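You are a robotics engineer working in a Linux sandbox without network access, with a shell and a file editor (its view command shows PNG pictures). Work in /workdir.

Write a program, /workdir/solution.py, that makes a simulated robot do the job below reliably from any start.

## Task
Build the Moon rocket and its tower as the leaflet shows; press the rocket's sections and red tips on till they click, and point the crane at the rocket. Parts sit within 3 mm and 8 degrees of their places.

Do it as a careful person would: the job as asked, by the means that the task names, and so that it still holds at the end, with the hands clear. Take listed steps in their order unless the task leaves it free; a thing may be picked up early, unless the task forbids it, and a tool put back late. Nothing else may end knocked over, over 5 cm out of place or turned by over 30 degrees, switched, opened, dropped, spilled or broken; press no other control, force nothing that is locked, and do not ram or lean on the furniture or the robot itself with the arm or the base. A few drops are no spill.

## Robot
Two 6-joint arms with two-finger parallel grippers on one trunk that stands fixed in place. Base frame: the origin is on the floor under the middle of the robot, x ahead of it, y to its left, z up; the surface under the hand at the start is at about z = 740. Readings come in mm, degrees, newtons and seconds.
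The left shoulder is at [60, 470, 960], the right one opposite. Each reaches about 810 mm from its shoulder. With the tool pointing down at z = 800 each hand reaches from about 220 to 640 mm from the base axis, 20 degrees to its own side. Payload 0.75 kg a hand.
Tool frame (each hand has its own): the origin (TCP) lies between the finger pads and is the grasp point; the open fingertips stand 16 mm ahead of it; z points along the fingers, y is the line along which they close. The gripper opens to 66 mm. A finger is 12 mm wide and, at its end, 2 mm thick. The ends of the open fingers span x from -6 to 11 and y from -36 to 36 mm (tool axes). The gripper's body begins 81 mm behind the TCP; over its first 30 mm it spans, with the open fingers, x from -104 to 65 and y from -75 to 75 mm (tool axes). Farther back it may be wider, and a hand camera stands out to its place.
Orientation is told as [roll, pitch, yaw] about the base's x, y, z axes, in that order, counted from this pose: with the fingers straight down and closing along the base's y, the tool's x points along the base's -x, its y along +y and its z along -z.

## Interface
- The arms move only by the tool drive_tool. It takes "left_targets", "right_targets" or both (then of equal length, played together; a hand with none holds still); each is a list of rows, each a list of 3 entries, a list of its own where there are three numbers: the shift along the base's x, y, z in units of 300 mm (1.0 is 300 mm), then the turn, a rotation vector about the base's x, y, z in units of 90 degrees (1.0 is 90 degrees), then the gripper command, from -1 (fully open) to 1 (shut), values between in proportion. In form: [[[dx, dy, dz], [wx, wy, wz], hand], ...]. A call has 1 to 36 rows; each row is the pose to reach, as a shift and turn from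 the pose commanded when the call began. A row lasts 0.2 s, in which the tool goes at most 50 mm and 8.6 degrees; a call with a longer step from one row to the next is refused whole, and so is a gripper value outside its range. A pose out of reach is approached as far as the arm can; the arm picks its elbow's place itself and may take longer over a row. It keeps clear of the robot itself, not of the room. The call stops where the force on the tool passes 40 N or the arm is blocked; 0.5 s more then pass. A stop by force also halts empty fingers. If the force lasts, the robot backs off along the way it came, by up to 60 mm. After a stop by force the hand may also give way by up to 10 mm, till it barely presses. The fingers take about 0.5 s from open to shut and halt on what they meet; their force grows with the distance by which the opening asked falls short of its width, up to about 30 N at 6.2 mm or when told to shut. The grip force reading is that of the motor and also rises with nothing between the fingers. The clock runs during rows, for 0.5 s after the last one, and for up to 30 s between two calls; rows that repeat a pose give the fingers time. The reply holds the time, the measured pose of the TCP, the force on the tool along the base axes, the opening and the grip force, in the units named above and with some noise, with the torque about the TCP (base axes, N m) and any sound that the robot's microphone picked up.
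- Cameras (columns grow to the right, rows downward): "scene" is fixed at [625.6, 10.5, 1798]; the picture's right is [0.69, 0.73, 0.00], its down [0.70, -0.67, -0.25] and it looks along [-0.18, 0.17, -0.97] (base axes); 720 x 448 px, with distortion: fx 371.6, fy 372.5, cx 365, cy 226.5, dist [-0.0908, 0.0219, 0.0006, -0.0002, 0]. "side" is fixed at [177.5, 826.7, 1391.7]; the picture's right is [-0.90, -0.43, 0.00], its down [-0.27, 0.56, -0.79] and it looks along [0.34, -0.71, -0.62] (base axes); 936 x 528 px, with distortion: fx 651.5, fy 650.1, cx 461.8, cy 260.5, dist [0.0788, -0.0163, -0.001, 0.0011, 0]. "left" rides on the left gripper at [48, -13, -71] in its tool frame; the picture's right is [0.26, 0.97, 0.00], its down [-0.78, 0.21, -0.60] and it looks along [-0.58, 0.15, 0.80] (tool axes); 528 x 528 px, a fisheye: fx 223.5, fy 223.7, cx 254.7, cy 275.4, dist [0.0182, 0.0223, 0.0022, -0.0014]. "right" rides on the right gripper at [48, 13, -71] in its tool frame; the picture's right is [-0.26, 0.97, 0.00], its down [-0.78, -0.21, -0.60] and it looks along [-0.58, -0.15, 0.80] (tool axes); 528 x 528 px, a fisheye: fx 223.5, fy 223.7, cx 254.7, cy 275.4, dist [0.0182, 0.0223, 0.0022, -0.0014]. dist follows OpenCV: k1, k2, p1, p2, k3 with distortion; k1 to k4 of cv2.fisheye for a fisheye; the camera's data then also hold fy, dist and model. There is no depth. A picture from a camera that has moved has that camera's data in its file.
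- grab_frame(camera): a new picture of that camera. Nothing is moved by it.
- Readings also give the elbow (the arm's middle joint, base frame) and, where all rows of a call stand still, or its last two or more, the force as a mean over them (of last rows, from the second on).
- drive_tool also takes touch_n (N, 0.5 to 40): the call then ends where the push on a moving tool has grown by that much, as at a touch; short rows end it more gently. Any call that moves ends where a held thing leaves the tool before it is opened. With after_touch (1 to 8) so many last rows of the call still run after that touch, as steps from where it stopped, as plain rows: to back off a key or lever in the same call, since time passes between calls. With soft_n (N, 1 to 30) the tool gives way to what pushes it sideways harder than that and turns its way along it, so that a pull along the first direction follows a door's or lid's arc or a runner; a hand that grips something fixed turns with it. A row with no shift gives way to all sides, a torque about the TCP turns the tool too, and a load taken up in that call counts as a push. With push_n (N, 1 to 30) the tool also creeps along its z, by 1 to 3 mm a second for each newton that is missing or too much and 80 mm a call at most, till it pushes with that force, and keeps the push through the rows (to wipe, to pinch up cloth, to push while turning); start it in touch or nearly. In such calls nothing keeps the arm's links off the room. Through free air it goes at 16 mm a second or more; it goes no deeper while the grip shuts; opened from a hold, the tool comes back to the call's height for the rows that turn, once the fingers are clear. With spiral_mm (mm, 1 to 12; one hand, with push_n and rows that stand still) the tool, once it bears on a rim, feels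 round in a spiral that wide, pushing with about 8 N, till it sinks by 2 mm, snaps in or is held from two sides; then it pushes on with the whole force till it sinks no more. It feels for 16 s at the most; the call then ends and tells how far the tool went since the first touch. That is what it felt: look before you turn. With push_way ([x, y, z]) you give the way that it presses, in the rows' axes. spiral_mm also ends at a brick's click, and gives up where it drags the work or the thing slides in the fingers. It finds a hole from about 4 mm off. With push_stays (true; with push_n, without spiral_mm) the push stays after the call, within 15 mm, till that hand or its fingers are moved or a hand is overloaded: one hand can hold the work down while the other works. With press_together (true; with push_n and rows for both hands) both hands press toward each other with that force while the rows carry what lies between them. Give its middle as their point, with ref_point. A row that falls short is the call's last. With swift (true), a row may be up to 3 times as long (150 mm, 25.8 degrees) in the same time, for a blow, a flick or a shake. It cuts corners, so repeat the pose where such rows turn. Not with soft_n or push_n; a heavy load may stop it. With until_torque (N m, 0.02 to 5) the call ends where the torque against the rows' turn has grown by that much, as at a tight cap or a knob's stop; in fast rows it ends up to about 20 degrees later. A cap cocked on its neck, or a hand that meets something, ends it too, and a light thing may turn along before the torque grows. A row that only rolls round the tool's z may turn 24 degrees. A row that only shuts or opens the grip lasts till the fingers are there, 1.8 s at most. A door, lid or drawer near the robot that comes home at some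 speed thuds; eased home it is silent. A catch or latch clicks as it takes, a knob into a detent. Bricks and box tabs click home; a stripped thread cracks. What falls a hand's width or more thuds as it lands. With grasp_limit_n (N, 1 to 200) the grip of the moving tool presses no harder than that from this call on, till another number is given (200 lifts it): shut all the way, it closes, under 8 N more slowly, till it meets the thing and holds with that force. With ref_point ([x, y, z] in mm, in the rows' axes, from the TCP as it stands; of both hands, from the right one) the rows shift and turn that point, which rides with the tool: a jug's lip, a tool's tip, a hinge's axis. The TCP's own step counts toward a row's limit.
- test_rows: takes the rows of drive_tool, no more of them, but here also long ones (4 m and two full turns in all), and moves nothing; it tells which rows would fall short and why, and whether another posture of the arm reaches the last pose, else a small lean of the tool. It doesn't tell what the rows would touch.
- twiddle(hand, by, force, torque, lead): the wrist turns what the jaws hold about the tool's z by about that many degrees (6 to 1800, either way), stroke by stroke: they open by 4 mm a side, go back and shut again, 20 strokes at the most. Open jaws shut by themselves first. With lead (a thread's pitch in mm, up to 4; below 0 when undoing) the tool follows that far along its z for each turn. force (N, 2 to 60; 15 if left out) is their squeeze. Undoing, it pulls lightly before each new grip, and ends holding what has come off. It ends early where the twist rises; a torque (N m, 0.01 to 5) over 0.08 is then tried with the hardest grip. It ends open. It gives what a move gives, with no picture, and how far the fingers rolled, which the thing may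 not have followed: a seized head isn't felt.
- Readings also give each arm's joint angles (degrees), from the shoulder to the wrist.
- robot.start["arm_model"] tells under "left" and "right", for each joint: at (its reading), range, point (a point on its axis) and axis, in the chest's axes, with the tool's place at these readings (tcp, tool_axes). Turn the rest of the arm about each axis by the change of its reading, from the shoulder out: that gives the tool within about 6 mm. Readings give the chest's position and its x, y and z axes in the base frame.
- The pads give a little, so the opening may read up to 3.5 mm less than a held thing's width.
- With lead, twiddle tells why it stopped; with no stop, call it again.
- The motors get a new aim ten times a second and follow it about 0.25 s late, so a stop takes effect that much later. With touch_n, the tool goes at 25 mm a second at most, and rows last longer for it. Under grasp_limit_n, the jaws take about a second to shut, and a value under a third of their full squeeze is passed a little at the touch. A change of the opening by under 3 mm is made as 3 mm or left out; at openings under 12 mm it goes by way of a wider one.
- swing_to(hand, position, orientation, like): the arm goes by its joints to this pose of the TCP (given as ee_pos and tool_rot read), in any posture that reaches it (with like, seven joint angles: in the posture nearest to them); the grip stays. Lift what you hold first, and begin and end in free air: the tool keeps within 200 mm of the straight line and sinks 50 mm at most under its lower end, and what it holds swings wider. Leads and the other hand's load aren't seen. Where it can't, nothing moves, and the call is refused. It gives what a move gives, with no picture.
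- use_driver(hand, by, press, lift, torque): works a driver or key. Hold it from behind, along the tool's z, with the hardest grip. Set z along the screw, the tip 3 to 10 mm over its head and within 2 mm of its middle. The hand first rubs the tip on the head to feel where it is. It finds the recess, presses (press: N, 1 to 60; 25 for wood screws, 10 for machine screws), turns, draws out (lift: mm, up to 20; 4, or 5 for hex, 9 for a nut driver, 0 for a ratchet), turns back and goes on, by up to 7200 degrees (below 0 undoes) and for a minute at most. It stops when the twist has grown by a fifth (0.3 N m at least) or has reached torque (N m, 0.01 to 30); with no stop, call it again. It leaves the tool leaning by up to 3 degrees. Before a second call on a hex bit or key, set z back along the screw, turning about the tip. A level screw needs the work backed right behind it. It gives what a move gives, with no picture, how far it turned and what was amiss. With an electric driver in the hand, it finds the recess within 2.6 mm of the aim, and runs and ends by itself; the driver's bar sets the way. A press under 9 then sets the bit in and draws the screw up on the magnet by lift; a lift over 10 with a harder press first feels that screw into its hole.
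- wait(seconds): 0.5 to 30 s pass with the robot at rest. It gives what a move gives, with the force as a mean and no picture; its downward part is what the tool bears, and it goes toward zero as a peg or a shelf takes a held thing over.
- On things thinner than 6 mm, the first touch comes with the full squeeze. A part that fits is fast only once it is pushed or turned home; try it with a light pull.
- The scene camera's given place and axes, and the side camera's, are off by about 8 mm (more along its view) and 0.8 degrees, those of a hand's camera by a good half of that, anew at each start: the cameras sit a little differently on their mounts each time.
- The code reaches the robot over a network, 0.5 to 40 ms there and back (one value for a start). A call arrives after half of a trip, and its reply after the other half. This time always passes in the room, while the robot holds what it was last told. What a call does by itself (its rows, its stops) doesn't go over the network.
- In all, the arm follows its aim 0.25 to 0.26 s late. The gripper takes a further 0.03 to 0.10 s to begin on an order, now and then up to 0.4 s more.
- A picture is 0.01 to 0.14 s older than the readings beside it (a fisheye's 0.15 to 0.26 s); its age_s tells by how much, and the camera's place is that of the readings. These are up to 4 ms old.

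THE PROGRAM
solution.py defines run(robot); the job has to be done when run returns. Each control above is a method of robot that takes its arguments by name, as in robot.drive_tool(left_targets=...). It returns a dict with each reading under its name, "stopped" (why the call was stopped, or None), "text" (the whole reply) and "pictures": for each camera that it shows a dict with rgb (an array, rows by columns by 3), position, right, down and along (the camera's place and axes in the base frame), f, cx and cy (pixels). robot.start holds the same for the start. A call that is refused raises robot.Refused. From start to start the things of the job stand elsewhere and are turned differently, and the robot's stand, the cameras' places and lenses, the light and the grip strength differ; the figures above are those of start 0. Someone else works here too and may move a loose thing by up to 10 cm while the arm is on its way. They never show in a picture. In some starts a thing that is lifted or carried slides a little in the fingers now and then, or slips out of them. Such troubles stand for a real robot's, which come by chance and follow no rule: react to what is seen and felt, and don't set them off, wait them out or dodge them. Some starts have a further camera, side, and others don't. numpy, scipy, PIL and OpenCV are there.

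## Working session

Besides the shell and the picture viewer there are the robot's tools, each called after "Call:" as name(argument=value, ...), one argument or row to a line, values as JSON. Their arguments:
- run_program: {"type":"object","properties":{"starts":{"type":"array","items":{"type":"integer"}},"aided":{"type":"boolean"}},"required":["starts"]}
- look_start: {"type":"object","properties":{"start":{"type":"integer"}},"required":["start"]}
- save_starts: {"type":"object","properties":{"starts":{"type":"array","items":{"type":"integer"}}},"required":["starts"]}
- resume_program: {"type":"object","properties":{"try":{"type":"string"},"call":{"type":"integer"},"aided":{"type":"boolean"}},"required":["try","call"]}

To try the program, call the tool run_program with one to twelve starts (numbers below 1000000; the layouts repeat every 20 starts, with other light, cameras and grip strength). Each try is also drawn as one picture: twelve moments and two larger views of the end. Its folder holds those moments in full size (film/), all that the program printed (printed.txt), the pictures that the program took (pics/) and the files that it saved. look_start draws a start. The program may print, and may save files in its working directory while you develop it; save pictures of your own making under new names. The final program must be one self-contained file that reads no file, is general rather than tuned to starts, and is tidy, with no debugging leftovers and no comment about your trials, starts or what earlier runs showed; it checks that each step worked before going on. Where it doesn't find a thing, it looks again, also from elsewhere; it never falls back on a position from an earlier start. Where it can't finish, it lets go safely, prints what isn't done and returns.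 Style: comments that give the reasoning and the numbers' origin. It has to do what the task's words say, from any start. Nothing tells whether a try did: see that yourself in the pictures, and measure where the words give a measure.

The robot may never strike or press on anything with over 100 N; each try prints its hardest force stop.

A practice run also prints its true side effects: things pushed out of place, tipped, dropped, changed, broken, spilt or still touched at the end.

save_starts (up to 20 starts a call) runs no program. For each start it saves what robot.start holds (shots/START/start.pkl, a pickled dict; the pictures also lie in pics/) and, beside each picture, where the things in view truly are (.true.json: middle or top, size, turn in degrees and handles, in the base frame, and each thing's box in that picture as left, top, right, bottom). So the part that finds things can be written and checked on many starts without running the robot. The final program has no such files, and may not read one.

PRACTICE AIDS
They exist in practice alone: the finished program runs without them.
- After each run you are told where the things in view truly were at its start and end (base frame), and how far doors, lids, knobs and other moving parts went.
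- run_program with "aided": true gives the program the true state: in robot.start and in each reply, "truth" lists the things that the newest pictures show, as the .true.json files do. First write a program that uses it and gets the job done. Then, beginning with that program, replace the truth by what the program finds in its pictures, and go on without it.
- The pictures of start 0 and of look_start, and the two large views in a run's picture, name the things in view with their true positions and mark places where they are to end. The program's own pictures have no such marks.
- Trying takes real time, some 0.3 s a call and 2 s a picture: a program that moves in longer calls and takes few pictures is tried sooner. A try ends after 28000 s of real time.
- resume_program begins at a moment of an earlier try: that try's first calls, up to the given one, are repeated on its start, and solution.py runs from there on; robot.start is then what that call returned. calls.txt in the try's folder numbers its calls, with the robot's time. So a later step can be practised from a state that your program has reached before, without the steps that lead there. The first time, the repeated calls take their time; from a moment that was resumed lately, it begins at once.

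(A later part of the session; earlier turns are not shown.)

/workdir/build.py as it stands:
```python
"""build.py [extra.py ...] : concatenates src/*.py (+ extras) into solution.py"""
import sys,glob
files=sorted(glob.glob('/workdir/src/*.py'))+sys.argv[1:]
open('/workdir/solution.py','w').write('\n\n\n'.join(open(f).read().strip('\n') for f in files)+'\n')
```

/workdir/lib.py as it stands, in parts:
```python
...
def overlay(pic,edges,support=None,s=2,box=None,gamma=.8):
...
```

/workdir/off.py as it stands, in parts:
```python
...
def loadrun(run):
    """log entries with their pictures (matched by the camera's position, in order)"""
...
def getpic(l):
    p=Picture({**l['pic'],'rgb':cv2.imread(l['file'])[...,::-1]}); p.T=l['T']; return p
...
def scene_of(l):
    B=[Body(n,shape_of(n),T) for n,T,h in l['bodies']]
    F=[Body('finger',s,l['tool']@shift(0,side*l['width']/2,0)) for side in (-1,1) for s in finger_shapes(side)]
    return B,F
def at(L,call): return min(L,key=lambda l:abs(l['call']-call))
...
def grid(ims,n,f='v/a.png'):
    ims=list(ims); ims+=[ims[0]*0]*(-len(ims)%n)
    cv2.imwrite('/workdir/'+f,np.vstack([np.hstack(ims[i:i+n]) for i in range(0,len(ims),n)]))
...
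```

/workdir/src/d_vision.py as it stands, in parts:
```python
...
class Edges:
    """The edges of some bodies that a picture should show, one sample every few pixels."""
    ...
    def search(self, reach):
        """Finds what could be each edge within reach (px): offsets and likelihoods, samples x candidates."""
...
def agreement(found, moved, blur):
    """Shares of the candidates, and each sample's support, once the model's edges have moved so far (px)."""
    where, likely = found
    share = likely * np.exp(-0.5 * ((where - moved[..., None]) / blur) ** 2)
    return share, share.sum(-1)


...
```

```bash
cd /workdir && cat src/k_build.py
```

```text
# ------------------------------------------------------------------ building

class Builder(Surveyor):
    TRIES = 8  # mishaps that one group of steps may have before the job is given up

    def __init__(self, robot):
        super().__init__(robot)
        self.groups = leaflet_steps()
        self.origin = None  # where the held part was taken from

    def lose(self, part, why):
        if part not in self.lost:
            self.lost.append(part)
        return Mishap(f"the {part.name} {why}")

    # -------------------------------------------------------------- taking a part

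    def sight(self, arm, part, doubt):
        """Makes sure that a loose part is still about where it was, and refines its pose."""
        picture, before = self.shoot(arm), part.local
        share, count = self.look(picture, {part: resting_spread(part, doubt)}, (8 + 3 * doubt, 4), 600).seen(part)
        if share < self.FOUND and (count > 25 or doubt > 2):
            part.local = before
            raise self.lose(part, "isn't where it was")
        return picture, share

    def faces_other_way(self, picture, part, share):
        """From afar a fin looks much the same both ways round; this turns it round if that fits a near picture better."""
        before = part.T
        part.T = before @ turn("z", 180)
        if Fit([picture], self.things, [part], {part: resting_spread(part, 3)}, None, (17, 4), 600).seen(part)[0] > share:
            return True
        part.T = before
        return False

    def holds(self, arm):
        """The pads give by up to 3.5 mm, and empty fingers shut to about nothing."""
        return abs(arm.width + 1.5 - KINDS[arm.held.name].width) < 5 and arm.width > 1.2

    def inspect(self, arm, doubt, base=None):
        """Makes sure that the part is still in the fingers, and finds how it sits there and where its base is."""
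        part, picture = arm.held, self.shoot(arm)
        if not self.holds(arm):
            raise Mishap(f"the {part.name} isn't in the fingers")
        before = part.local
        for size, reach, guesses in ((doubt, (9, 3), 300), (7, (30, 9, 3), 3000)):
            # The pads let it slide between them and swivel about their line, but little else.
            free = {part: spread_about(arm.T @ GRIP_POINT, part.T, size, 0.3, size, 0.4, 1.5 * size, 0.4)}
            # A built part stands a little off its place, by the play of all joints below it.
            fit = self.look(picture, {**free, **({base: spread(0.4, 0.4, 0.2)} if base else {})}, reach, guesses)
            if fit.seen(part)[0] > self.FOUND or fit.seen(part)[1] < 15:
                return fit
            part.local = before
        raise Mishap(f"the {part.name} has shifted in the fingers")

    def take(self, part, leg):
        arm, kind = leg.arm, KINDS[part.name]

        def above(height):
            return leaned(arm, shift(0, 0, height) @ part.T @ leg.hold, part.T[:3, 3] + (0, 0, height))

        part.T = part.T @ leg.spin
        arm.opening = kind.opening
        self.travel(arm, above(leg.rise + 25))
        picture, share = self.sight(arm, part, 3)
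        if part.name == "fin" and lean_of(part.T) < 30 and self.faces_other_way(picture, part, share):
            raise Mishap("the fin faces the other way")
        self.check_on_others(picture, part)
        if any(body in self.loose and norm(body.T[:2, 3] - part.T[:2, 3]) < 200 for body in self.lost):
            raise Mishap(f"something near the {part.name} has been moved")
        self.move(arm, above(leg.rise), 8, rest=2)
        self.sight(arm, part, 1)
        self.correct(arm, above(leg.rise), (kind.opening - kind.width) / 5, 4)
        try:
            self.move(arm, above(1), 5, rest=2, free=False, touch_n=14)
            # Friction may keep the hand up to 6 mm high; a fingertip that lands on the part keeps it 11 or more.
            if arm.T[2, 3] > above(9)[2, 3]:
                raise self.lose(part, "was in the fingers' way")
            self.sight(arm, part, 0.6)
        except Mishap:
            self.move(arm, shift(0, 0, leg.rise) @ arm.T, 5, free=False)
            raise
        self.correct(arm, above(0), 1.5)
        self.grip(arm, 0, kind.forces[0])
        self.origin, arm.held = part.T, part
        part.attach(arm)
        # Shutting has centred the part between the fingers and squared it to them.
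        miss = gap(inverse(leg.hold @ GRIP_POINT), inverse(GRIP_POINT) @ part.local)
        swivel = GRIP_POINT @ pose(axes=rotation((0, miss[4], 0))) @ inverse(leg.hold @ GRIP_POINT)
        grip = (leg.hold @ GRIP_POINT)[:3, 3]
        part.local = shift(*(apply(part.local, grip) - apply(swivel, grip)) * (1, 0, 1)) @ swivel
        if not self.holds(arm):
            self.release(arm, self.origin, None, leg.rise)
            raise self.lose(part, "wasn't gripped")
        self.move(arm, leaned(arm, shift(0, 0, 20) @ arm.T, part.T[:3, 3] + (0, 0, 20)), 5, rest=2)
        self.inspect(arm, 1.2)

    # -------------------------------------------------------------- putting it down

    def release(self, arm, T, parent, rise):
        """Lets go of the part, which is then taken to be at T, and lifts the fingers clear of it."""
        part = arm.held
        self.grip(arm, KINDS[part.name].opening)
        arm.held = None
        part.attach(parent)
        part.T = T
        self.move(arm, leaned(arm, shift(0, 0, rise) @ arm.T, T[:3, 3] + (0, 0, rise)), 5, rest=2)

    def price(self, arm, place, rise):
        """How awkward it is to bring the held part down to a pose as it now sits in the fingers (inf: impossible)."""
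        part, outline = arm.held, self.outlines[arm]
        tools = [shift(0, 0, height) @ place @ inverse(part.local) for height in (3, rise)]
        others = [body for body in self.things + self.obstacles if body is not part]
        room = min(outline.room(arm.angles(tool), KINDS[part.name].opening, others) for tool in tools)
        return strain(arm, np.array(tools)).max() + 8 * (1 - min(room, 1)) ** 2 if room > outline.LEAST / 2 else np.inf

    def set_down(self, arm, spot, rise):
        part = arm.held

        def above(height):
            return leaned(arm, shift(0, 0, height) @ spot @ inverse(part.local), spot[:3, 3] + (0, 0, height))

        self.travel(arm, above(25))
        with contextlib.suppress(Mishap):  # it is lowered till it bears, however it sits
            self.inspect(arm, 2.5)
        self.move(arm, above(5), 6)
        self.correct(arm, above(5), 2, 1)
        self.move(arm, above(-2), 1.5, free=False)
        self.press(arm, [2, 5, 8], lambda: part.T[2, 3] < spot[2, 3] + 0.5)
        self.release(arm, pose((*part.T[:2, 3], spot[2, 3]), spot[:3, :3]), None, rise)
        self.settle_on_floor(part)
        self.sight(arm, part, 1.5)

    def put_away(self, arm):
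        """Frees a hand after a mishap, by setting its part down where that is easiest."""
        part, kind = arm.held, KINDS[arm.held.name]
        if not self.holds(arm):
            floor = floor_under(self.landmarks, part.T[None, :2, 3])[0][0]
            self.release(arm, upright(*part.T[:2, 3], floor), None, 10)
            self.lose(part, "has slipped out")
            return
        others = [body for body in self.things + self.obstacles if body is not part]
        spots = [rest.T @ spin for rest in resting_places(self.landmarks, others, kind) for spin in kind.spins]
        spots += [self.origin] * (part.name != "fin")  # a fin might miss its narrow holder
        spots.sort(key=lambda spot: strain(arm, spot @ inverse(part.local)) + norm(spot[:3, 3] - part.T[:3, 3]) / 300)
        rise = kind.shape.high[2] + 22 - inverse(part.local)[2, 3]
        spot = next((spot for spot in spots[:300] if self.price(arm, spot, rise) < 6), self.origin)
        self.set_down(arm, spot, max(rise, 35))

    def base_of(self, step):
        return step.base.part if step.base else self.pad

    def mount(self, leg):
        """Brings the held part onto its peg or into its slot, presses it home and lets go."""
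        arm, part, step = leg.arm, leg.arm.held, leg.station.step
        base = self.base_of(step)

        def seat(aside=0.0):
            return base.T @ shift(aside) @ step.local @ leg.end_spin

        def above(height, aside=0.0):
            place = shift(0, 0, height) @ seat(aside)
            return leaned(arm, place @ inverse(part.local), place[:3, 3])

        def height():
            return part.T[2, 3] - seat()[2, 3]

        def entered():
            return height() < step.entry - 3.2  # deeper than the bevels of peg and socket allow for a miss

        def look(doubt):
            fit = self.inspect(arm, doubt, base if step.base else None)
            if self.pad in self.lost:
                raise Mishap("the pad has been moved")
            if step.base and self.missed(fit, base):
                raise Mishap(f"the {step.base.title} isn't in its place")

        self.sounds.clear()
        self.travel(arm, above(step.entry + 25, step.aside))
        look(2.5)
        if self.price(arm, seat(), step.entry + 8) == np.inf:
            raise Mishap(f"the {part.name} sits too far askew in the fingers")
        self.move(arm, above(step.entry + 4, step.aside), 6, rest=2)
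        for radii in ((), (1, 1.8), (1.2, 2.2), (0.8, 1.5, 2.8), (1.2, 2, 3.5), (0.8, 1.5, 2.5)):
            look(0.8)
            self.correct(arm, above(step.entry + 3.5), 0.9, 3)
            self.move(arm, above(step.entry - 3), 1.5, free=False)
            if not entered():
                self.press(arm, [4, 8], entered)
            for radius in radii:
                if not entered():
                    self.stir(arm, above(step.entry - 1), radius, 6)
                    self.press(arm, [8], entered)
            if entered():
                break
            self.move(arm, above(step.entry + 6), 3, rest=2, free=False)
        else:
            raise Mishap(f"the {step.title} didn't find its seat")
        if height() > 8:
            self.move(arm, above(1), 2.5, free=False)
        home = self.press_home(arm, step, height)
        self.loosen(self.pad, 0.5)
        self.release(arm, seat(), base, leg.end_rise)
        self.confirm(arm, part, step, home)

    def press_home(self, arm, step, height):
        """Presses till the click is heard, or a part that doesn't click is down. Push fits take up to 25 N."""
        def clicked():
            return any("snap" in sound or "click" in sound for sound in self.sounds)

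        if not step.clicks:
            self.press(arm, [5, 10, 16, 22], lambda: height() < 0.5)
            return True
        for force in KINDS[arm.held.name].forces:
            if not clicked():
                self.grip(arm, 0, force)
                # A hand that sinks past the seat without a click is sliding down the part.
                self.press(arm, [10, 16, 21, 26, 30, 34], lambda: clicked() or height() < -5)
        return clicked()

    def confirm(self, arm, part, step, home):
        """Looks whether a part that was let go is in its place; if not, it counts as loose again."""
        seat = part.local
        picture = self.shoot(arm)
        share, count = self.look(picture, {part: spread(1, 1, 3, 1, 1)}, (14, 3), 600).seen(part)
        miss = gap(seat, part.local)
        if count > 25 and share < self.MISSED:
            raise self.lose(part, "isn't in its place")
        if not home or miss[2] > 2.5:
            raise Mishap(f"the {step.title} isn't home")
        part.local, step.part = step.local, part
        self.loose.remove(part)

    # -------------------------------------------------------------- the whole job

    def advance(self, steps):
        """Makes one carry toward any of these steps."""
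        self.recover()
        kind, bodies = KINDS[steps[0].name], self.things + self.obstacles
        parts = [part for part in self.loose if part.name == kind.name]
        if not parts:
            self.search([kind.name], self.pad.T[:3, 3])
            return
        # A part that lies has the fewest ways to a place, so it gets the first choice.
        parts = [part for part in parts if lean_of(part.T) > 30] or parts
        goals = [Station(self.base_of(step).T @ step.local, step.entry + 8, step) for step in steps]
        plans = []
        for part in parts:
            rests = resting_places(self.landmarks, [body for body in bodies if body is not part], kind)
            plans.append((*Planner(list(self.outlines.values()), part, goals, rests, bodies).plan(), part))
        _, leg, part = min(plans, key=lambda plan: plan[0])
        if leg is None:
            raise self.lose(part, "can't be brought to its place by either hand")
        self.work_with(leg.arm)
        self.take(part, leg)
        if leg.station.step:
            self.mount(leg)
        else:
            self.set_down(leg.arm, leg.station.T @ leg.end_spin, leg.end_rise)

    def free_hands(self):
        for arm in self.arms:
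            if arm.held:
                self.put_away(arm)

    def build(self):
        for group in self.groups:
            mishaps = 0
            while any(step.part is None for step in group):
                try:
                    self.free_hands()
                    self.advance([step for step in group if step.part is None])
                except (Mishap, self.robot.Refused) as mishap:
                    mishaps += 1
                    if mishaps == self.TRIES:
                        raise
                    print(f"Trying again: {mishap}.")

    def withdraw(self):
        """Sets down what is held and takes both hands clear, as far as that can be done."""
        for action in [self.free_hands] + [functools.partial(self.park, arm) for arm in self.arms]:
            with contextlib.suppress(Mishap, self.robot.Refused):
                action()


def run(robot):
    builder = Builder(robot)
    try:
        builder.survey()
        builder.build()
    except (Mishap, robot.Refused) as mishap:
        print(f"Giving up: {mishap}.")
    builder.withdraw()
    undone = [step.title for group in builder.groups for step in group if step.part is None]
    print("Not done: " + ", ".join(undone) if undone else "The rocket and its tower are built.")
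```

```bash
cd /workdir && python build.py ex/dbg.py
```

```text
(no output)
```

Call:
run_program(
  starts=[22,25,21],
)

```text
start 22: the program ran to its end; ended at 673 s after 356 calls; force stops 0; side effects: none; picture: runs/015_start22/film.png
truly, at the start (base frame, mm): launch pad middle [420.0, 47.0, 758.0], turned 136.0 degrees; tail section middle [390.0, 395.0, 765.0], turned -93.0 degrees; red tail fin middle [282.0, 389.0, 761.0], turned -93.0 degrees; red tail fin middle [277.0, 294.0, 761.0], turned -93.0 degrees; red tail fin middle [324.0, 387.0, 761.0], turned -93.0 degrees; red tail fin middle [319.0, 292.0, 761.0], turned -93.0 degrees; strap-on booster middle [482.0, 316.0, 797.0], turned -93.0 degrees; tower section middle [485.0, -230.0, 800.0], turned -90.0 degrees; strap-on booster middle [479.0, 256.0, 797.0], turned -93.0 degrees; tower section middle [485.0, -290.0, 800.0], turned -90.0 degrees; yellow crane middle [395.0, -282.0, 759.0], turned -38.0 degrees; first stage middle [482.0, 391.0, 788.0], turned -93.0 degrees; black interstage ring middle [298.0, -153.0, 756.0], turned -90.0 degrees; second stage middle [482.0, -153.0, 776.0], turned -90.0 degrees; third stage middle [390.0, -145.0, 767.0], turned -90.0 degrees; silver capsule middle [298.0, -227.0, 761.0], turned -90.0 degrees
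truly, at the end (base frame, mm): launch pad middle [420.0, 47.0, 758.0], turned 136.0 degrees; tail section middle [391.0, 75.0, 783.0], turned -89.0 degrees; red tail fin middle [350.0, 75.0, 779.0], turned 179.0 degrees; red tail fin middle [392.0, 34.0, 779.0], turned -89.0 degrees; red tail fin middle [390.0, 116.0, 779.0], turned 91.0 degrees; red tail fin middle [432.0, 76.0, 779.0], turned 0.0 degrees; strap-on booster middle [359.0, 106.0, 815.0], turned -116.0 degrees; tower section middle [485.0, -230.0, 800.0], turned -90.0 degrees; strap-on booster middle [423.0, 44.0, 815.0], turned -112.0 degrees; tower section middle [485.0, -290.0, 800.0], turned -90.0 degrees; yellow crane middle [395.0, -282.0, 759.0], turned -38.0 degrees; first stage middle [391.0, 75.0, 841.0], turned -132.0 degrees; black interstage ring middle [298.0, -153.0, 756.0], turned -90.0 degrees; second stage middle [482.0, -153.0, 776.0], turned -90.0 degrees; third stage middle [390.0, -145.0, 767.0], turned -90.0 degrees; silver capsule middle [298.0, -227.0, 761.0], turned -90.0 degrees
Trying again: the green tray isn't where it was.
Trying again: the green tray isn't where it was.
Trying again: the green tray isn't where it was.
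Trying again: the green tray isn't where it was.
Trying again: the green tray isn't where it was.
Trying again: the green tray isn't where it was.
Trying again: the green tray isn't where it was.
Giving up: the green tray isn't where it was.
Not done: black ring, second stage, third stage, capsule, escape tower, lower tower section, upper tower section, crane

start 25: the program ran to its end; ended at 567 s after 248 calls; force stops 0; side effects: none; picture: runs/015_start25/film.png
truly, at the start (base frame, mm): launch pad middle [413.0, -48.0, 758.0], turned -120.0 degrees; tail section middle [435.0, 301.0, 765.0], turned -88.0 degrees; red tail fin middle [328.0, 286.0, 761.0], turned -88.0 degrees; red tail fin middle [331.0, 191.0, 761.0], turned -88.0 degrees; red tail fin middle [370.0, 287.0, 761.0], turned -88.0 degrees; red tail fin middle [373.0, 193.0, 761.0], turned -88.0 degrees; strap-on booster middle [533.0, 230.0, 797.0], turned -88.0 degrees; tower section middle [535.0, -330.0, 800.0], turned -90.0 degrees; strap-on booster middle [535.0, 170.0, 797.0], turned -88.0 degrees; tower section middle [535.0, -390.0, 800.0], turned -90.0 degrees; yellow crane middle [435.0, -353.0, 759.0], turned -90.0 degrees; first stage middle [527.0, 304.0, 788.0], turned -88.0 degrees; black interstage ring middle [348.0, -253.0, 756.0], turned -90.0 degrees; second stage middle [532.0, -253.0, 776.0], turned -90.0 degrees; third stage middle [440.0, -245.0, 767.0], turned -90.0 degrees; silver capsule middle [348.0, -327.0, 761.0], turned -90.0 degrees
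truly, at the end (base frame, mm): launch pad middle [412.0, -47.0, 758.0], turned -120.0 degrees; tail section middle [392.0, -81.0, 783.0], turned -166.0 degrees; red tail fin middle [330.0, 286.0, 761.0], turned -88.0 degrees; red tail fin middle [352.0, -90.0, 779.0], turned -166.0 degrees; red tail fin middle [381.0, -41.0, 779.0], turned 104.0 degrees; red tail fin middle [378.0, 193.0, 761.0], turned -88.0 degrees; strap-on booster middle [534.0, 230.0, 797.0], turned -88.0 degrees; tower section middle [535.0, -330.0, 800.0], turned -90.0 degrees; strap-on booster middle [537.0, 170.0, 797.0], turned -88.0 degrees; tower section middle [535.0, -390.0, 800.0], turned -90.0 degrees; yellow crane middle [435.0, -353.0, 759.0], turned -90.0 degrees; first stage middle [528.0, 305.0, 788.0], turned -88.0 degrees; black interstage ring middle [348.0, -253.0, 756.0], turned -90.0 degrees; second stage middle [532.0, -253.0, 776.0], turned -90.0 degrees; third stage middle [440.0, -245.0, 767.0], turned -90.0 degrees; silver capsule middle [348.0, -327.0, 761.0], turned -90.0 degrees
Trying again: the fin isn't where it was.
Trying again: the fin isn't where it was.
Trying again: the fin isn't where it was.
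Trying again: the fin isn't where it was.
Trying again: the fin isn't where it was.
Trying again: the fin isn't where it was.
Trying again: the fin isn't where it was.
Giving up: the fin isn't where it was.
Not done: fin, fin, first stage, booster, booster, red tip, red tip, black ring, second stage, third stage, capsule, escape tower, lower tower section, upper tower section, crane

start 21: the program ran to its end; ended at 917 s after 562 calls; force stops 0; side effects: none; picture: runs/015_start21/film.png
truly, at the start (base frame, mm): launch pad middle [413.0, 32.0, 758.0], turned 175.0 degrees; tail section middle [392.0, 398.0, 765.0], turned -87.0 degrees; red tail fin middle [284.0, 382.0, 761.0], turned -87.0 degrees; red tail fin middle [289.0, 287.0, 761.0], turned -87.0 degrees; red tail fin middle [326.0, 384.0, 761.0], turned -87.0 degrees; red tail fin middle [331.0, 289.0, 761.0], turned -87.0 degrees; strap-on booster middle [490.0, 328.0, 797.0], turned -87.0 degrees; tower section middle [499.0, -239.0, 800.0], turned -94.0 degrees; strap-on booster middle [493.0, 268.0, 797.0], turned -87.0 degrees; tower section middle [495.0, -299.0, 800.0], turned -94.0 degrees; yellow crane middle [390.0, -240.0, 759.0], turned -50.0 degrees; first stage middle [484.0, 403.0, 788.0], turned -87.0 degrees; black interstage ring middle [318.0, -149.0, 756.0], turned -94.0 degrees; second stage middle [502.0, -162.0, 776.0], turned -94.0 degrees; third stage middle [410.0, -148.0, 767.0], turned -94.0 degrees; silver capsule middle [313.0, -223.0, 761.0], turned -94.0 degrees
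truly, at the end (base frame, mm): launch pad middle [412.0, 32.0, 758.0], turned 175.0 degrees; tail section middle [372.0, 36.0, 783.0], turned -140.0 degrees; red tail fin middle [399.0, 5.0, 779.0], turned -50.0 degrees; red tail fin middle [341.0, 9.0, 779.0], turned -139.0 degrees; red tail fin middle [345.0, 67.0, 779.0], turned 131.0 degrees; red tail fin middle [403.0, 62.0, 779.0], turned 40.0 degrees; strap-on booster middle [328.0, 40.0, 815.0], turned -75.0 degrees; tower section middle [499.0, -239.0, 800.0], turned -94.0 degrees; strap-on booster middle [417.0, 32.0, 815.0], turned -57.0 degrees; tower section middle [495.0, -299.0, 800.0], turned -94.0 degrees; yellow crane middle [390.0, -240.0, 759.0], turned -50.0 degrees; first stage middle [372.0, 36.0, 841.0], turned -123.0 degrees; black interstage ring middle [318.0, -149.0, 756.0], turned -94.0 degrees; second stage middle [502.0, -162.0, 776.0], turned -94.0 degrees; third stage middle [410.0, -148.0, 767.0], turned -94.0 degrees; silver capsule middle [313.0, -223.0, 761.0], turned -94.0 degrees
Trying again: the red tip isn't home.
Trying again: the red tip isn't home.
Trying again: the red tip isn't home.
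Trying again: the red tip isn't home.
Trying again: the red tip isn't home.
Trying again: the booster isn't in its place.
Trying again: the red tip isn't home.
Giving up: the red tip isn't home.
Not done: red tip, black ring, second stage, third stage, capsule, escape tower, lower tower section, upper tower section, crane
```

```bash
cd /workdir; for s in 22 25 21; do echo == $s; grep -E "TAKE|MISHAP|FIND|LOST|real|RELOC|SEARCH" runs/015_start$s/log.txt | cut -c1-190 | head -70; done
```

```text
== 22
           FIND leaflet 0.63 [671. 212. 740.] yaw 9 lean 0 views 1 cpu 0.2
           FIND green tray 0.83 [396. 333. 740.] yaw -3 lean 0 views 1 cpu 0.2
           FIND blue tray 0.87 [ 401. -216.  740.] yaw 0 lean 0 views 1 cpu 0.2
           FIND pad 0.96 [431.  47. 740.] yaw 136 lean 0 views 1 cpu 0.3
           FIND first 0.72 [482. 391. 744.] yaw 6 lean 0 views 12 cpu 2.7
           FIND second 0.78 [ 484. -153.  744.] yaw -9 lean 0 views 12 cpu 2.8
           FIND tail 0.79 [390. 395. 744.] yaw -2 lean 0 views 12 cpu 3.8
           FIND tower 0.86 [ 487. -230.  744.] yaw 0 lean 0 views 12 cpu 1.0
           FIND tower 0.83 [ 487. -290.  744.] yaw 0 lean 0 views 12 cpu 1.1
           FIND booster 0.84 [479. 256. 744.] yaw -8 lean 0 views 12 cpu 0.4
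           FIND booster 0.77 [481. 315. 744.] yaw -4 lean 0 views 12 cpu 2.9
           FIND ring 0.94 [ 300. -153.  744.] yaw 7 lean 0 views 12 cpu 0.3
           FIND third 0.83 [ 392. -145.  744.] yaw 2 lean 0 views 12 cpu 0.3
           FIND crane 0.90 [ 379. -267.  744.] yaw -38 lean 0 views 12 cpu 1.9
           FIND tip 0.97 [384. 260. 744.] yaw 3 lean 0 views 12 cpu 0.3
           FIND tip 0.90 [365. 321. 760.] yaw 14 lean 106 views 12 cpu 2.2
           FIND fin 0.95 [323. 386. 744.] yaw -93 lean 0 views 12 cpu 1.9
           FIND fin 0.90 [320. 291. 744.] yaw -92 lean 0 views 12 cpu 1.8
           FIND fin 0.90 [277. 292. 744.] yaw -92 lean 0 views 12 cpu 1.7
           FIND fin 0.90 [281. 388. 744.] yaw -92 lean 0 views 12 cpu 1.8
           FIND capsule 0.89 [ 300. -227.  744.] yaw 4 lean 0 views 12 cpu 0.3
           FIND escape 0.79 [ 301. -285.  744.] yaw 2 lean 0 views 12 cpu 1.7
  34    87 TAKE tail [390. 395. 744.] lean 0 left tilt 0 grip [ 0.  0. 23.] to tail section
  60   154 TAKE fin [319. 290. 744.] lean 0 left tilt 0 grip [ 4.  0. 25.] to fin
  83   192 TAKE fin [277. 292. 744.] lean 0 left tilt 0 grip [ 4.  0. 25.] to fin
 108   231 TAKE fin [280. 388. 744.] lean 0 left tilt -12 grip [ 4.  0. 25.] to fin
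 149   299 TAKE fin [325. 385. 744.] lean 0 left tilt 0 grip [ 4.  0. 25.] to fin
 176   348 TAKE first [481. 390. 744.] lean 0 left tilt 0 grip [ 0.  0. 60.] to first stage
 204   391 TAKE booster [482. 315. 744.] lean 0 left tilt 0 grip [ 0.  0. 80.] to booster
 228   427 TAKE booster [479. 256. 744.] lean 0 left tilt 12 grip [ 0.  0. 80.] to booster
 255   464 TAKE tip [364. 322. 756.] lean 94 left tilt -54 grip [ 0.  0. 13.] to red tip
 280   510 TAKE tip [384. 260. 744.] lean 0 left tilt 12 grip [ 0.  0. 13.] to red tip
 287   524   look p 0.65/193 arm [0.3 0.4 0.9] | tip 0.85/138 [ 0.6  0.1  0.   0.   0.  -0. ]  LOST ['green tray']
 287   524   look p 0.65/193 arm [0.3 0.4 0.9] | tip 0.85/138 [ 0.6  0.1  0.   0.   0.  -0. ]  LOST ['green tray']
 291   530   look p 0.67/149 arm [ 0.2 -0.   0.2] | tip 0.93/141 [-1.5  0.2 -1.  -0.6 -3.9  0.1]  LOST ['green tray']
 293   536   look b 0.95/94 p 0.99/243 arm [-0.4  0.6  0.4] | tip 0.90/133 [ 0.1  0.1  0.  -0.4  0.5  0.1] | booster 0.87/51 [ 0.3  0.1 -0.   0.   0.  -0. ] part [-3.7 -0.7 28.   0.5  0.1 -0
 295   538   look b 0.98/89 p 0.98/224 arm [ 0.  0. -0.] | tip 0.99/136 [ 0.   0.1 -0.1 -0.1 -0.2  0. ] | booster 0.60/28 [ 0.1 -0.2 -0.1  0.   0.   0. ] part [ 0.8  1.2 11.5  0.3 -0.1  0.1]
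 307   554   look b 0.97/101 p 0.99/288 arm [-0.3  0.9  0.2] | tip 1.00/94 [-1.5  0.  -3.9 -0.3 -0.2  0. ]  LOST ['green tray']
 307   554  RELOCATE
 309   559   look b 1.00/11 p 0.87/121 arm [0.  0.6 0.7]  LOST ['green tray']
 311   563   look b 1.00/15 p 0.88/165 arm [-0.6  0.8  0.9]  LOST ['green tray']
 313   569   look p 1.00/65 arm [ 1.  -0.1 -0.1]  LOST ['green tray']
           FIND green tray 0.00 views 3 cpu 0.4
 313       MISHAP the green tray isn't where it was
 313   569  RELOCATE
 315   573   look p 0.90/115 arm [0.1 0.4 0.6]  LOST ['green tray']
 317   577   look b 1.00/16 p 0.91/166 arm [-0.7  0.9  0.5]  LOST ['green tray']
 319   583   look p 0.96/64 arm [ 0.8  0.2 -0.2]  LOST ['green tray']
           FIND green tray 0.00 views 3 cpu 0.4
 319       MISHAP the green tray isn't where it was
 319   583  RELOCATE
 321   587   look b 1.00/10 p 0.93/118 arm [0.2 0.2 0.4]  LOST ['green tray']
 323   591   look b 1.00/14 p 0.83/162 arm [-0.5  1.   0.5]  LOST ['green tray']
 325   597   look p 0.99/63 arm [ 0.8  0.  -0.2]  LOST ['green tray']
           FIND green tray 0.00 views 3 cpu 0.5
 325       MISHAP the green tray isn't where it was
 325   597  RELOCATE
 327   601   look p 0.96/123 arm [0.  0.2 0.6]  LOST ['green tray']
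 329   605   look b 1.00/16 p 0.85/169 arm [-0.5  0.5  1. ]  LOST ['green tray']
 331   611   look p 0.99/66 arm [ 0.5  0.4 -0.5]  LOST ['green tray']
           FIND green tray 0.00 views 3 cpu 0.4
 331       MISHAP the green tray isn't where it was
 331   611  RELOCATE
 333   615   look p 0.93/119 arm [-0.   0.4  0.7]  LOST ['green tray']
 335   620   look b 1.00/17 p 0.84/166 arm [-0.4  1.1  1.1]  LOST ['green tray']
 337   625   look p 0.96/65 arm [ 0.4  0.4 -0.1]  LOST ['green tray']
           FIND green tray 0.00 views 3 cpu 0.4
 337       MISHAP the green tray isn't where it was
 337   625  RELOCATE
 339   630   look p 0.92/117 arm [-0.1  0.1  0.6]  LOST ['green tray']
== 25
           FIND leaflet 0.52 [711. 108. 740.] yaw -13 lean 0 views 1 cpu 0.2
           FIND green tray 0.92 [438. 241. 740.] yaw 1 lean 0 views 1 cpu 0.2
           FIND blue tray 0.92 [ 434. -311.  740.] yaw -1 lean 0 views 1 cpu 0.2
           FIND pad 0.95 [410. -46. 740.] yaw -121 lean 0 views 1 cpu 0.3
           FIND first 0.73 [525. 304. 744.] yaw 3 lean 0 views 12 cpu 2.6
           FIND second 0.78 [ 527. -253.  744.] yaw 4 lean 0 views 12 cpu 2.7
           FIND tail 0.77 [433. 301. 744.] yaw 2 lean 0 views 12 cpu 3.8
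           FIND tower 0.81 [ 530. -390.  744.] yaw -0 lean 0 views 12 cpu 1.1
           FIND tower 0.86 [ 530. -330.  744.] yaw 1 lean 0 views 12 cpu 1.2
           FIND booster 0.89 [530. 229. 744.] yaw -10 lean 0 views 12 cpu 0.4
           FIND booster 0.88 [532. 169. 744.] yaw -12 lean 0 views 12 cpu 0.4
           FIND ring 0.84 [ 344. -253.  744.] yaw -4 lean 0 views 12 cpu 0.3
           FIND third 0.84 [ 436. -245.  744.] yaw 2 lean 0 views 12 cpu 0.3
           FIND crane 0.91 [ 431. -328.  744.] yaw -90 lean 0 views 12 cpu 1.9
           FIND tip 0.96 [435. 226. 744.] yaw -3 lean 0 views 12 cpu 0.3
           FIND tip 0.96 [437. 166. 744.] yaw -2 lean 0 views 12 cpu 0.3
           FIND fin 0.93 [367. 288. 744.] yaw -88 lean 0 views 12 cpu 1.9
           FIND fin 0.90 [328. 191. 744.] yaw -88 lean 0 views 12 cpu 1.9
           FIND fin 0.89 [371. 192. 744.] yaw -88 lean 0 views 12 cpu 1.7
           FIND fin 0.90 [325. 286. 744.] yaw -88 lean 0 views 12 cpu 1.7
           FIND capsule 0.80 [ 344. -327.  744.] yaw -9 lean 0 views 12 cpu 2.1
           FIND escape 0.76 [ 343. -385.  744.] yaw 4 lean 0 views 12 cpu 2.0
  34    87 TAKE tail [433. 301. 744.] lean 0 left tilt 24 grip [ 0.  0. 23.] to tail section
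  70   172 TAKE fin [366. 289. 744.] lean 0 left tilt 12 grip [ 4.  0. 25.] to fin
 115   253 TAKE fin [328. 192. 744.] lean 0 right tilt 49 grip [ 4.  0. 25.] to fin
 145   314 TAKE fin [370. 197. 744.] lean 0 left tilt 34 grip [10.  0. 22.] to fin
 147       MISHAP the fin isn't where it was
 147   322  SEARCH
           FIND fin 0.64 [376. 195. 744.] yaw -91 lean 0 views 4 cpu 1.6
 155   341 TAKE fin [376. 195. 744.] lean 0 left tilt 34 grip [10.  0. 22.] to fin
 161       MISHAP the fin isn't where it was
 162   357  SEARCH
           FIND fin 0.60 [376. 194. 744.] yaw -92 lean 0 views 4 cpu 1.6
 170   376 TAKE fin [376. 194. 744.] lean 0 left tilt 34 grip [10.  0. 22.] to fin
 176       MISHAP the fin isn't where it was
 177   392  SEARCH
           FIND fin 0.66 [376. 194. 744.] yaw -91 lean 0 views 4 cpu 1.6
 185   411 TAKE fin [376. 194. 744.] lean 0 left tilt 34 grip [10.  0. 22.] to fin
 191       MISHAP the fin isn't where it was
 192   427  SEARCH
           FIND fin 0.63 [376. 194. 744.] yaw -91 lean 0 views 4 cpu 1.6
 200   447 TAKE fin [376. 194. 744.] lean 0 left tilt 34 grip [10.  0. 22.] to fin
 206       MISHAP the fin isn't where it was
 207   462  SEARCH
           FIND fin 0.66 [376. 194. 744.] yaw -90 lean 0 views 4 cpu 1.6
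 215   482 TAKE fin [376. 194. 744.] lean 0 left tilt 34 grip [10.  0. 22.] to fin
 221       MISHAP the fin isn't where it was
 222   497  SEARCH
           FIND fin 0.60 [376. 194. 744.] yaw -91 lean 0 views 4 cpu 1.6
 230   516 TAKE fin [376. 194. 744.] lean 0 left tilt 34 grip [10.  0. 22.] to fin
 234       MISHAP the fin isn't where it was
 234   528  SEARCH
           FIND fin 0.65 [376. 194. 744.] yaw -91 lean 0 views 4 cpu 1.5
 242   547 TAKE fin [376. 194. 744.] lean 0 left tilt 34 grip [10.  0. 22.] to fin
 246       MISHAP the fin isn't where it was
real 450 cpu 83
== 21
           FIND leaflet 0.68 [626. 218. 740.] yaw -1 lean 0 views 1 cpu 0.2
           FIND green tray 0.85 [392. 345. 740.] yaw 2 lean 0 views 1 cpu 0.2
           FIND blue tray 0.88 [ 397. -212.  740.] yaw -5 lean 0 views 1 cpu 0.2
           FIND pad 0.95 [409.  39. 740.] yaw 175 lean 0 views 1 cpu 0.3
           FIND first 0.64 [486. 400. 744.] yaw -1 lean 0 views 12 cpu 2.8
           FIND second 0.76 [ 499. -165.  744.] yaw 4 lean 0 views 12 cpu 2.8
           FIND tail 0.82 [394. 397. 744.] yaw 2 lean 0 views 12 cpu 1.3
           FIND tower 0.80 [ 497. -242.  744.] yaw -2 lean 0 views 12 cpu 1.1
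           FIND tower 0.87 [ 492. -302.  744.] yaw -5 lean 0 views 12 cpu 1.0
           FIND booster 0.79 [494. 265. 744.] yaw -4 lean 0 views 12 cpu 2.9
           FIND booster 0.77 [492. 325. 744.] yaw -2 lean 0 views 12 cpu 2.9
           FIND ring 0.82 [ 317. -152.  744.] yaw 8 lean 0 views 12 cpu 0.3
           FIND third 0.89 [ 408. -150.  744.] yaw 4 lean 0 views 12 cpu 0.3
           FIND crane 0.84 [ 372. -224.  744.] yaw -50 lean 0 views 12 cpu 2.0
           FIND tip 0.97 [399. 262. 744.] yaw -0 lean 0 views 12 cpu 0.3
           FIND tip 0.90 [402. 305. 761.] yaw -0 lean 108 views 12 cpu 2.2
           FIND fin 0.95 [329. 383. 744.] yaw -88 lean 0 views 12 cpu 1.9
           FIND fin 0.92 [290. 286. 744.] yaw -88 lean 0 views 12 cpu 1.8
           FIND fin 0.91 [332. 287. 744.] yaw -88 lean 0 views 12 cpu 1.7
           FIND fin 0.85 [286. 381. 744.] yaw -88 lean 0 views 12 cpu 1.8
           FIND capsule 0.87 [ 311. -225.  744.] yaw -4 lean 0 views 12 cpu 0.3
           FIND escape 0.73 [ 307. -283.  744.] yaw -9 lean 0 views 12 cpu 1.7
  34    88 TAKE tail [394. 397. 744.] lean 0 left tilt 0 grip [ 0.  0. 23.] to tail section
  55   148 TAKE fin [289. 287. 744.] lean 0 left tilt 0 grip [ 4.  0. 25.] to fin
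  86   195 TAKE fin [330. 288. 744.] lean 0 left tilt 0 grip [ 4.  0. 25.] to fin
 111   236 TAKE fin [321. 386. 744.] lean 0 left tilt 0 grip [ 4.  0. 25.] to fin
 152   302 TAKE fin [281. 385. 744.] lean 0 left tilt 0 grip [16.  0. 18.] to fin
 179   345 TAKE first [479. 401. 744.] lean 0 left tilt 0 grip [ 0.  0. 60.] to first stage
 207   389 TAKE booster [485. 327. 744.] lean 0 left tilt 0 grip [ 0.  0. 80.] to booster
 231   429 TAKE booster [488. 268. 744.] lean 0 left tilt 12 grip [ 0.  0. 80.] to booster
 258   470 TAKE tip [396. 308. 758.] lean 101 left tilt 90 grip [ 0.  0. 13.] to red tip
 287   530 TAKE tip [394. 265. 744.] lean 0 left tilt 12 grip [ 0.  0. 13.] to red tip
 320       MISHAP the red tip isn't home
 320   582 TAKE tip [414.  30. 860.] lean 1 left tilt 12 grip [ 0.  0. 13.] to red tip
 358       MISHAP the red tip isn't home
 358   635 TAKE tip [413.  30. 860.] lean 1 left tilt 12 grip [ 0.  0. 13.] to red tip
 398       MISHAP the red tip isn't home
 398   690 TAKE tip [413.  26. 860.] lean 1 left tilt 12 grip [ 0.  0. 13.] to red tip
 436       MISHAP the red tip isn't home
 436   745 TAKE tip [412.  22. 860.] lean 1 left tilt 12 grip [ 0.  0. 13.] to red tip
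 469       MISHAP the red tip isn't home
 469   788 TAKE tip [413.  16. 860.] lean 1 left tilt 12 grip [ 0.  0. 13.] to red tip
 482       MISHAP the booster isn't in its place
 494   822 TAKE tip [412.  14. 860.] lean 1 left tilt 12 grip [ 0.  0. 13.] to red tip
 527       MISHAP the red tip isn't home
 527   865 TAKE tip [412.  13. 860.] lean 1 left tilt 12 grip [ 0.  0. 13.] to red tip
 560       MISHAP the red tip isn't home
real 1018 cpu 79
```

```bash
cd /workdir && cat off.py lib.py && sed -n '/^ 255 /,/^ 313 /p' runs/015_start22/log.txt | cut -c1-260
```

```text
from lib import *
def loadlog(run): return pickle.load(open(f'/workdir/runs/{run}/log.pkl','rb'))
def pic(l): p=Picture(l['pic']); p.T=l['T']; return p
def rect(p,T,x0,x1,z0,z1,s=5,face=True,gamma=.7,grid=10,y=0,plan=False):
    """picture on the plane through T's z axis that faces the camera (or its xz plane)"""
    if face: e=apply(inverse(T),p.T[:3,3]); T=T@turn('z',bearing(e)+90)
    X,Z=np.meshgrid(np.arange(x0,x1,1/s),np.arange(z1,z0,-1/s))
    uv=p.project(apply(T,np.stack([X,Z,X*0+y] if plan else [X,X*0+y,Z],-1))).astype(np.float32)
    im=cv2.remap(p.rgb[...,::-1],uv[...,0],uv[...,1],cv2.INTER_CUBIC); im=(255*np.clip(im/255,0,1)**gamma).astype(np.uint8)
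    for x in range(-(-x0//grid)*grid,x1,grid):
        u=int((x-x0)*s); cv2.putText(im,str(x),(u-8,10),0,.35,(0,255,255))
        for z in range(-(-z0//grid)*grid,z1,grid): cv2.drawMarker(im,(u,int((z1-z)*s)),(255,255,0),0,4)
    for z in range(-(-z0//grid)*grid,z1,grid): cv2.putText(im,str(z),(0,int((z1-z)*s)+3),0,.35,(0,255,255))
    return im
import json
def loadrun(run):
    """log entries with their pictures (matched by the camera's position, in order)"""
    L=pickle.load(open(f'/workdir/runs/{run}/log.pkl','rb'))
    J=[(f,json.load(open(f))) for f in sorted(glob.glob(f'/workdir/runs/{run}/pics/*.json'),key=lambda f:int(f.split('/')[-1].split('_')[0])) if not f.endswith('true.json')]
    J=[(f,j) for f,j in J if 'position' in j and ('left' in f.split('/')[-1] or 'right' in f.split('/')[-1])]; k=0
    for l in L:
        for i in list(range(k,len(J)))+list(range(k)):
            if norm(np.array(J[i][1]['position'])-l['pic']['position'])<.06: l['file']=J[i][0][:-5]+'.png'; k=i; break
        else: l['file']=None
    return L
def getpic(l):
    p=Picture({**l['pic'],'rgb':cv2.imread(l['file'])[...,::-1]}); p.T=l['T']; return p
def shape_of(n): return SHAPES[n] if n in SHAPES else pad_shape() if n=='pad' else tray_shape(n.split()[0])
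def scene_of(l):
    B=[Body(n,shape_of(n),T) for n,T,h in l['bodies']]
    F=[Body('finger',s,l['tool']@shift(0,side*l['width']/2,0)) for side in (-1,1) for s in finger_shapes(side)]
    return B,F
def at(L,call): return min(L,key=lambda l:abs(l['call']-call))
def crop(p,E,body,sup=None,size=420,m=25,plain=False):
    px=p.project(apply(body.T,np.vstack([s.corners for s in body.shape.solids]))); c=(px.min(0)+px.max(0))/2; r=int((px.max(0)-px.min(0)).max()/2+m)
    x0,y0=int(np.clip(c[0]-r,0,max(0,528-2*r))),int(np.clip(c[1]-r,0,max(0,528-2*r))); s=size/(2*r)
    im=cv2.resize((255*(p.rgb[y0:y0+2*r,x0:x0+2*r,::-1]/255)**.8).astype(np.uint8),(size,size),interpolation=cv2.INTER_CUBIC)
    if E is not None and not plain:
        E.place()
        for i,(u,v) in enumerate(E.pixels):
            col=(255,255,0) if sup is None else ((0,255,0) if sup[i]>.15 else (255,0,255))
            if E.weight[i]<1: col=tuple(c*.6 for c in col)
            cv2.circle(im,(int((u-x0+.5)*s*16-8),int((v-y0+.5)*s*16-8)),20,col,-1,cv2.LINE_AA,4)
    return im
def grid(ims,n,f='v/a.png'):
    ims=list(ims); ims+=[ims[0]*0]*(-len(ims)%n)
    cv2.imwrite('/workdir/'+f,np.vstack([np.hstack(ims[i:i+n]) for i in range(0,len(ims),n)]))
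def load(f): return Picture({**json.load(open(f[:-4]+'.json')),'rgb':cv2.imread(f)[...,::-1]})
def gmap(v,n):
    g=v.gain[PAINT[n]].reshape(v.size); return (np.dstack([np.maximum(-g,0)*.6,np.maximum(g,0),np.maximum(g,0)])*255).astype(np.uint8)
import glob,pickle,sys,time
for _f in sorted(glob.glob('/workdir/src/*.py')): exec(compile(open(_f).read(),_f,'exec'))
np.set_printoptions(precision=2,suppress=True,linewidth=200)
from mont import mont,zoom
def overlay(pic,edges,support=None,s=2,box=None,gamma=.8):
    x0,y0,x1,y1=box or (0,0,pic.rgb.shape[1],pic.rgb.shape[0])
    x0,y0=max(0,int(x0)),max(0,int(y0)); x1,y1=int(x1),int(y1)
    im=zoom(pic.rgb[...,::-1].astype(np.uint8),(x0,y0,x1,y1),s,gamma,0)
    edges.place()
    for i,(u,v) in enumerate(edges.pixels):
        col=(255,255,0) if support is None else ((0,255,0) if support[i]>.15 else (255,0,255))
        if edges.weight[i]<1: col=tuple(c*.6 for c in col)
        cv2.circle(im,(int((u-x0+.5)*s*16-8),int((v-y0+.5)*s*16-8)),int(14 if s<3 else 18),col,-1,cv2.LINE_AA,4)
    return im
 255   464   look g 0.94/49 b 0.95/86 p 0.98/218 arm [-0.5  0.8 -0. ] | booster 0.83/96 [-0.4 -0.1 -0.9 -0.1  0.1  0. ]  
 255   464 TAKE tip [364. 322. 756.] lean 94 left tilt -54 grip [ 0.  0. 13.] to red tip
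 256   472  travel left [349. 318. 816.] [ 4.8 -2.7  4.2] q [ -47.   11.  144.   88.   33. -141.] lead [-0.2 -0.9 -0.5 -0.3  0.   0.6]
 257   472   look g 0.94/161 arm [-1.3  0.7 -1.5] | tip 0.94/125 [-0.9 -0.6 -1.5 -1.1  4.4  0.9]  
 258   474   move [-0.4 -1.8  1. ]  F [-1.5  0.5  1.7]
 259   474   look g 0.96/143 p 1.00/13 arm [ 0.3  0.9 -1.1] | tip 0.90/133 [ 1.1  0.3  0.7  0.5 -1.9 -0.4]  
 260   476   move [ 0.1 -1.   0.8]  F [-1.2  1.3  2.5]
 261   476   look g 0.97/115 arm [ 0.4  0.9 -0.7] | tip 0.98/117 [-0.1  0.4  0.6  0.6 -2.3 -0.2]  
 262   478   grip 0 -> 24.6 18.8 [ 0.8 -1.6  0.8]
 263   480   move [ 1.5 -2.8  2.5]  F [ 2.  -1.1 -3.4]
 264   480   look g 0.95/109 arm [ 0.2  0.  -0.3] | tip 0.87/122 [ 0.6 -0.2 -0.9  1.3 -1.4  2.1]  
 264   480  MOUNT
 266   492  travel left [353. 111. 906.] [-2.3 -0.5 -1.7] q [-63.  11. 129. 115.  29.  41.] lead [ 0.2 -0.9 -0.4  0.5  0.2 -0.3]
 267   492   look g 0.83/23 b 0.92/89 p 0.95/134 arm [-1.   0.6  0.1] | tip 0.95/107 [-0.3 -0.2 -0.   0.4 -0.9  0.6] | booster 0.66/32 [ 0.2 -0.1  0.   0.   0.   0. ] part [-2.4  1.2 30.9  1.7  0.5  0.2] 
 268   494   move [ 0.5 -0.5  0.3] part [ 0.4 -0.5 12.1  0.1  0.3 -0.1] F [ 0.3 -0.1  2. ]
 269   494   look g 0.95/24 b 0.93/95 p 0.94/124 arm [-0.4  0.3 -0.2] | tip 0.96/110 [ 0.2 -0.  -0.2 -0.   0.4 -0.1] | booster 0.87/35 [ 0.3  0.1 -0.   0.   0.   0. ] part [ 1.2  1.  12.7 -0.1 -0.5  0.1] 
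 270   496   move [-0.  -0.5 -1. ] part [ 0.  -0.5 10.3 -0.1 -0.2 -0.2] F [-0.6  2.  -0.2]
 271   497   move [ 0.6 -0.5  0.6] part [ 0.7 -0.5  5.4 -0.2 -0.1  0.1] F [0.5 0.5 1.7]
 272   499     pressing part [-0.1  0.1  2.4 -0.1  0.2  0.5] F [0.1 0.8 1. ] w 24.6
 273   500   pressed [4, 8] part [ 0.3 -0.4  3.2 -0.4  0.1  0.7] F [-0.1 -0.2  1. ]
 274   502   grip 0 -> 24.6 18.6 [-0.1 -0.  -0. ]
 275   503     pressing part [-1.1 -0.4  0.1 -0.4  0.4  0.8] F [ 0.6 -0.3  9.3] w 24.6
 276         !! ['heard: snap']
 276   504     pressing part [-2.3 -0.7 -1.1 -0.3  0.8  0.6] F [ 2.7  0.5 13.7] w 24.6
 277   506   pressed [10, 16, 21, 26, 30, 34] part [-2.2 -0.5 -0.8 -0.4  0.7  0.9] F [ 1.5 -0.6  0. ]
 278   507   grip 42.0 -> 41.6 0.0 [ 0.4  0.5 -0.1]
 279   510   move [0.1 2.  0.8]  F [ 0.9 -0.9 -3.1]
 279   510  CONFIRM
 280   510   look g 0.91/25 b 0.93/75 p 0.97/189 arm [-0.6  0.3  0.1] | tip 0.80/66 [-1.   0.6 -2.8  1.4  0.6  0. ]  
 280   510 TAKE tip [384. 260. 744.] lean 0 left tilt 12 grip [ 0.  0. 13.] to red tip
 282   519  travel left [384. 260. 826.] [ 1.9  2.2 -1. ] q [-28.  17. 117. -15.  40.  71.] lead [-0.1 -0.7 -0.7  0.   0.5 -0.2]
 283   519   look g 0.48/177 b 0.88/17 p 0.72/211 arm [-0.4  0.9  0.5] | tip 1.00/102 [-1.   0.5  0.   0.   0.   0. ]  
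 284   521   move [-0.5 -2.  -0.2]  F [0.7 0.7 1. ]
 285   521   look g 0.49/151 b 0.72/22 p 0.70/219 arm [0.3 1.3 0.6] | tip 1.00/117 [1.  1.5 0.  0.  0.  0. ]  
 286   524   move [ 0.6 -0.4  0.3]  F [-0.3 -0.1  1.7]
 287   524   look p 0.65/193 arm [0.3 0.4 0.9] | tip 0.85/138 [ 0.6  0.1  0.   0.   0.  -0. ]  LOST ['green tray']
 287   524   look p 0.65/193 arm [0.3 0.4 0.9] | tip 0.85/138 [ 0.6  0.1  0.   0.   0.  -0. ]  LOST ['green tray']
 288   526   move [ 1.   0.  -0.1]  F [ 0.3 -1.   1.7]
 289   528   grip 0 -> 24.6 19.3 [-0.  -0.1 -0.1]
 290   530   move [ 0.7  0.3 -0.2]  F [ 2.3 -1.  -3.4]
 291   530   look p 0.67/149 arm [ 0.2 -0.   0.2] | tip 0.93/141 [-1.5  0.2 -1.  -0.6 -3.9  0.1]  LOST ['green tray']
 291   530  MOUNT
 292   536  travel left [424.  43. 912.] [-3.3 -1.6 -4.9] q [-50.  39.  61.  -0.  71.  -5.] lead [ 0.2 -0.8 -1.2 -0.1  0.7 -0.1]
 293   536   look b 0.95/94 p 0.99/243 arm [-0.4  0.6  0.4] | tip 0.90/133 [ 0.1  0.1  0.  -0.4  0.5  0.1] | booster 0.87/51 [ 0.3  0.1 -0.   0.   0.  -0. ] part [-3.7 -0.7 28.   0.5  0.1 -0.4] LOST ['green tray']
 294   538   move [ 1.3  0.5 -0.1] part [ 1.3  0.6 11.7  0.3  0.3  0.1] F [ 0.7 -1.9  1.6]
 295   538   look b 0.98/89 p 0.98/224 arm [ 0.  0. -0.] | tip 0.99/136 [ 0.   0.1 -0.1 -0.1 -0.2  0. ] | booster 0.60/28 [ 0.1 -0.2 -0.1  0.   0.   0. ] part [ 0.8  1.2 11.5  0.3 -0.1  0.1] LOST ['green tray']
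 296   539   move [-0.5  1.2 -2.7] part [-0.6  1.3  8.7  0.3  0.4  0.2] F [ 2.1 -3.6 -0.3]
 297   540   move [ 0.6  0.1 -0.1] part [ 0.6  0.1 11.2  0.1 -0.1 -0.1] F [ 0.2  0.9 -2.7]
 298   542   move [-0.7  0.8 -1.2] part [-0.8  0.9  3.6  0.4  0.2 -0.1] F [-2.6  4.   0.5]
 299   543   grip 0 -> 24.6 18.4 [ 0.  -0.1 -0.1]
 300   544     pressing part [-1.6  1.6  0.6  0.5  0.3 -0.1] F [ 1.3 -1.  10.2] w 24.6
 301   546     pressing part [-1.7  0.9  0.   0.4  0.3 -0.2] F [ 3.6 -3.  14.9] w 24.6
 302   547     pressing part [-2.5  1.4 -0.4  0.5  0.6 -0.2] F [ 1.6 -1.8 18.9] w 24.6
 303         !! ['heard: snap']
 303   549     pressing part [-2.7  2.2 -1.2  0.8  0.7 -0.2] F [ 1.9 -1.6 24.1] w 24.6
 304   550   pressed [10, 16, 21, 26, 30, 34] part [-2.5  2.1 -0.7  0.7  0.6 -0.1] F [-0.1  1.1  1.7]
 305   552   grip 42.0 -> 41.6 0.0 [-1.1  0.7 -0.5]
 306   554   move [-1.8  0.2 -2.5]  F [-0.1 -0.1 -2.2]
 306   554  CONFIRM
 307   554   look b 0.97/101 p 0.99/288 arm [-0.3  0.9  0.2] | tip 1.00/94 [-1.5  0.  -3.9 -0.3 -0.2  0. ]  LOST ['green tray']
 307   554  RELOCATE
 308   559  travel left [324. 361. 950.] [ 2.7 -1.2  6.5] q [-23. -17. 129.   0.  57.   0.] lead [-0.  -0.3 -0.6 -0.1  0.2 -0.2]
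 309   559   look b 1.00/11 p 0.87/121 arm [0.  0.6 0.7]  LOST ['green tray']
 310   563  travel left [324. 361. 925.] [-0.4 -1.2 -1.9] q [-18. -12. 131.  -8.  54.  49.] lead [ 0.3 -0.7 -0.5 -0.3  0.   0.3]
 311   563   look b 1.00/15 p 0.88/165 arm [-0.6  0.8  0.9]  LOST ['green tray']
 312   569  travel left [324. 361. 925.] [ 1.1 -1.6 -1.5] q [-27. -11. 130.   8.  54. -48.] lead [ 0.1 -0.9 -0.4  0.1  0.1 -0.1]
 313   569   look p 1.00/65 arm [ 1.  -0.1 -0.1]  LOST ['green tray']
```

```bash
cd /workdir && export OMP_NUM_THREADS=1 && cat >> off.py <<'E'
def show(L,call,names=None,size=528):
    l=at(L,call); p=getpic(l); B,F=scene_of(l); p.fingers=F
    W=[b for b in B if names is None or any(b.name.startswith(n) for n in names)]
    E=Edges(p,B,W); sup=agreement(E.search(3),np.zeros(len(E.owner)),0.7)[1]
    im=overlay(p,E,sup,s=size/528) if size!=528 else overlay(p,E,sup,s=1)
    cv2.putText(im,str(l['call']),(4,14),0,.5,(0,255,255)); return im
E
python - <<'E'
from off import *
L=loadrun('015_start22')
grid([show(L,c,['green','pad']) for c in (283,287,309)],3)
E
```

```text
(no output)
```

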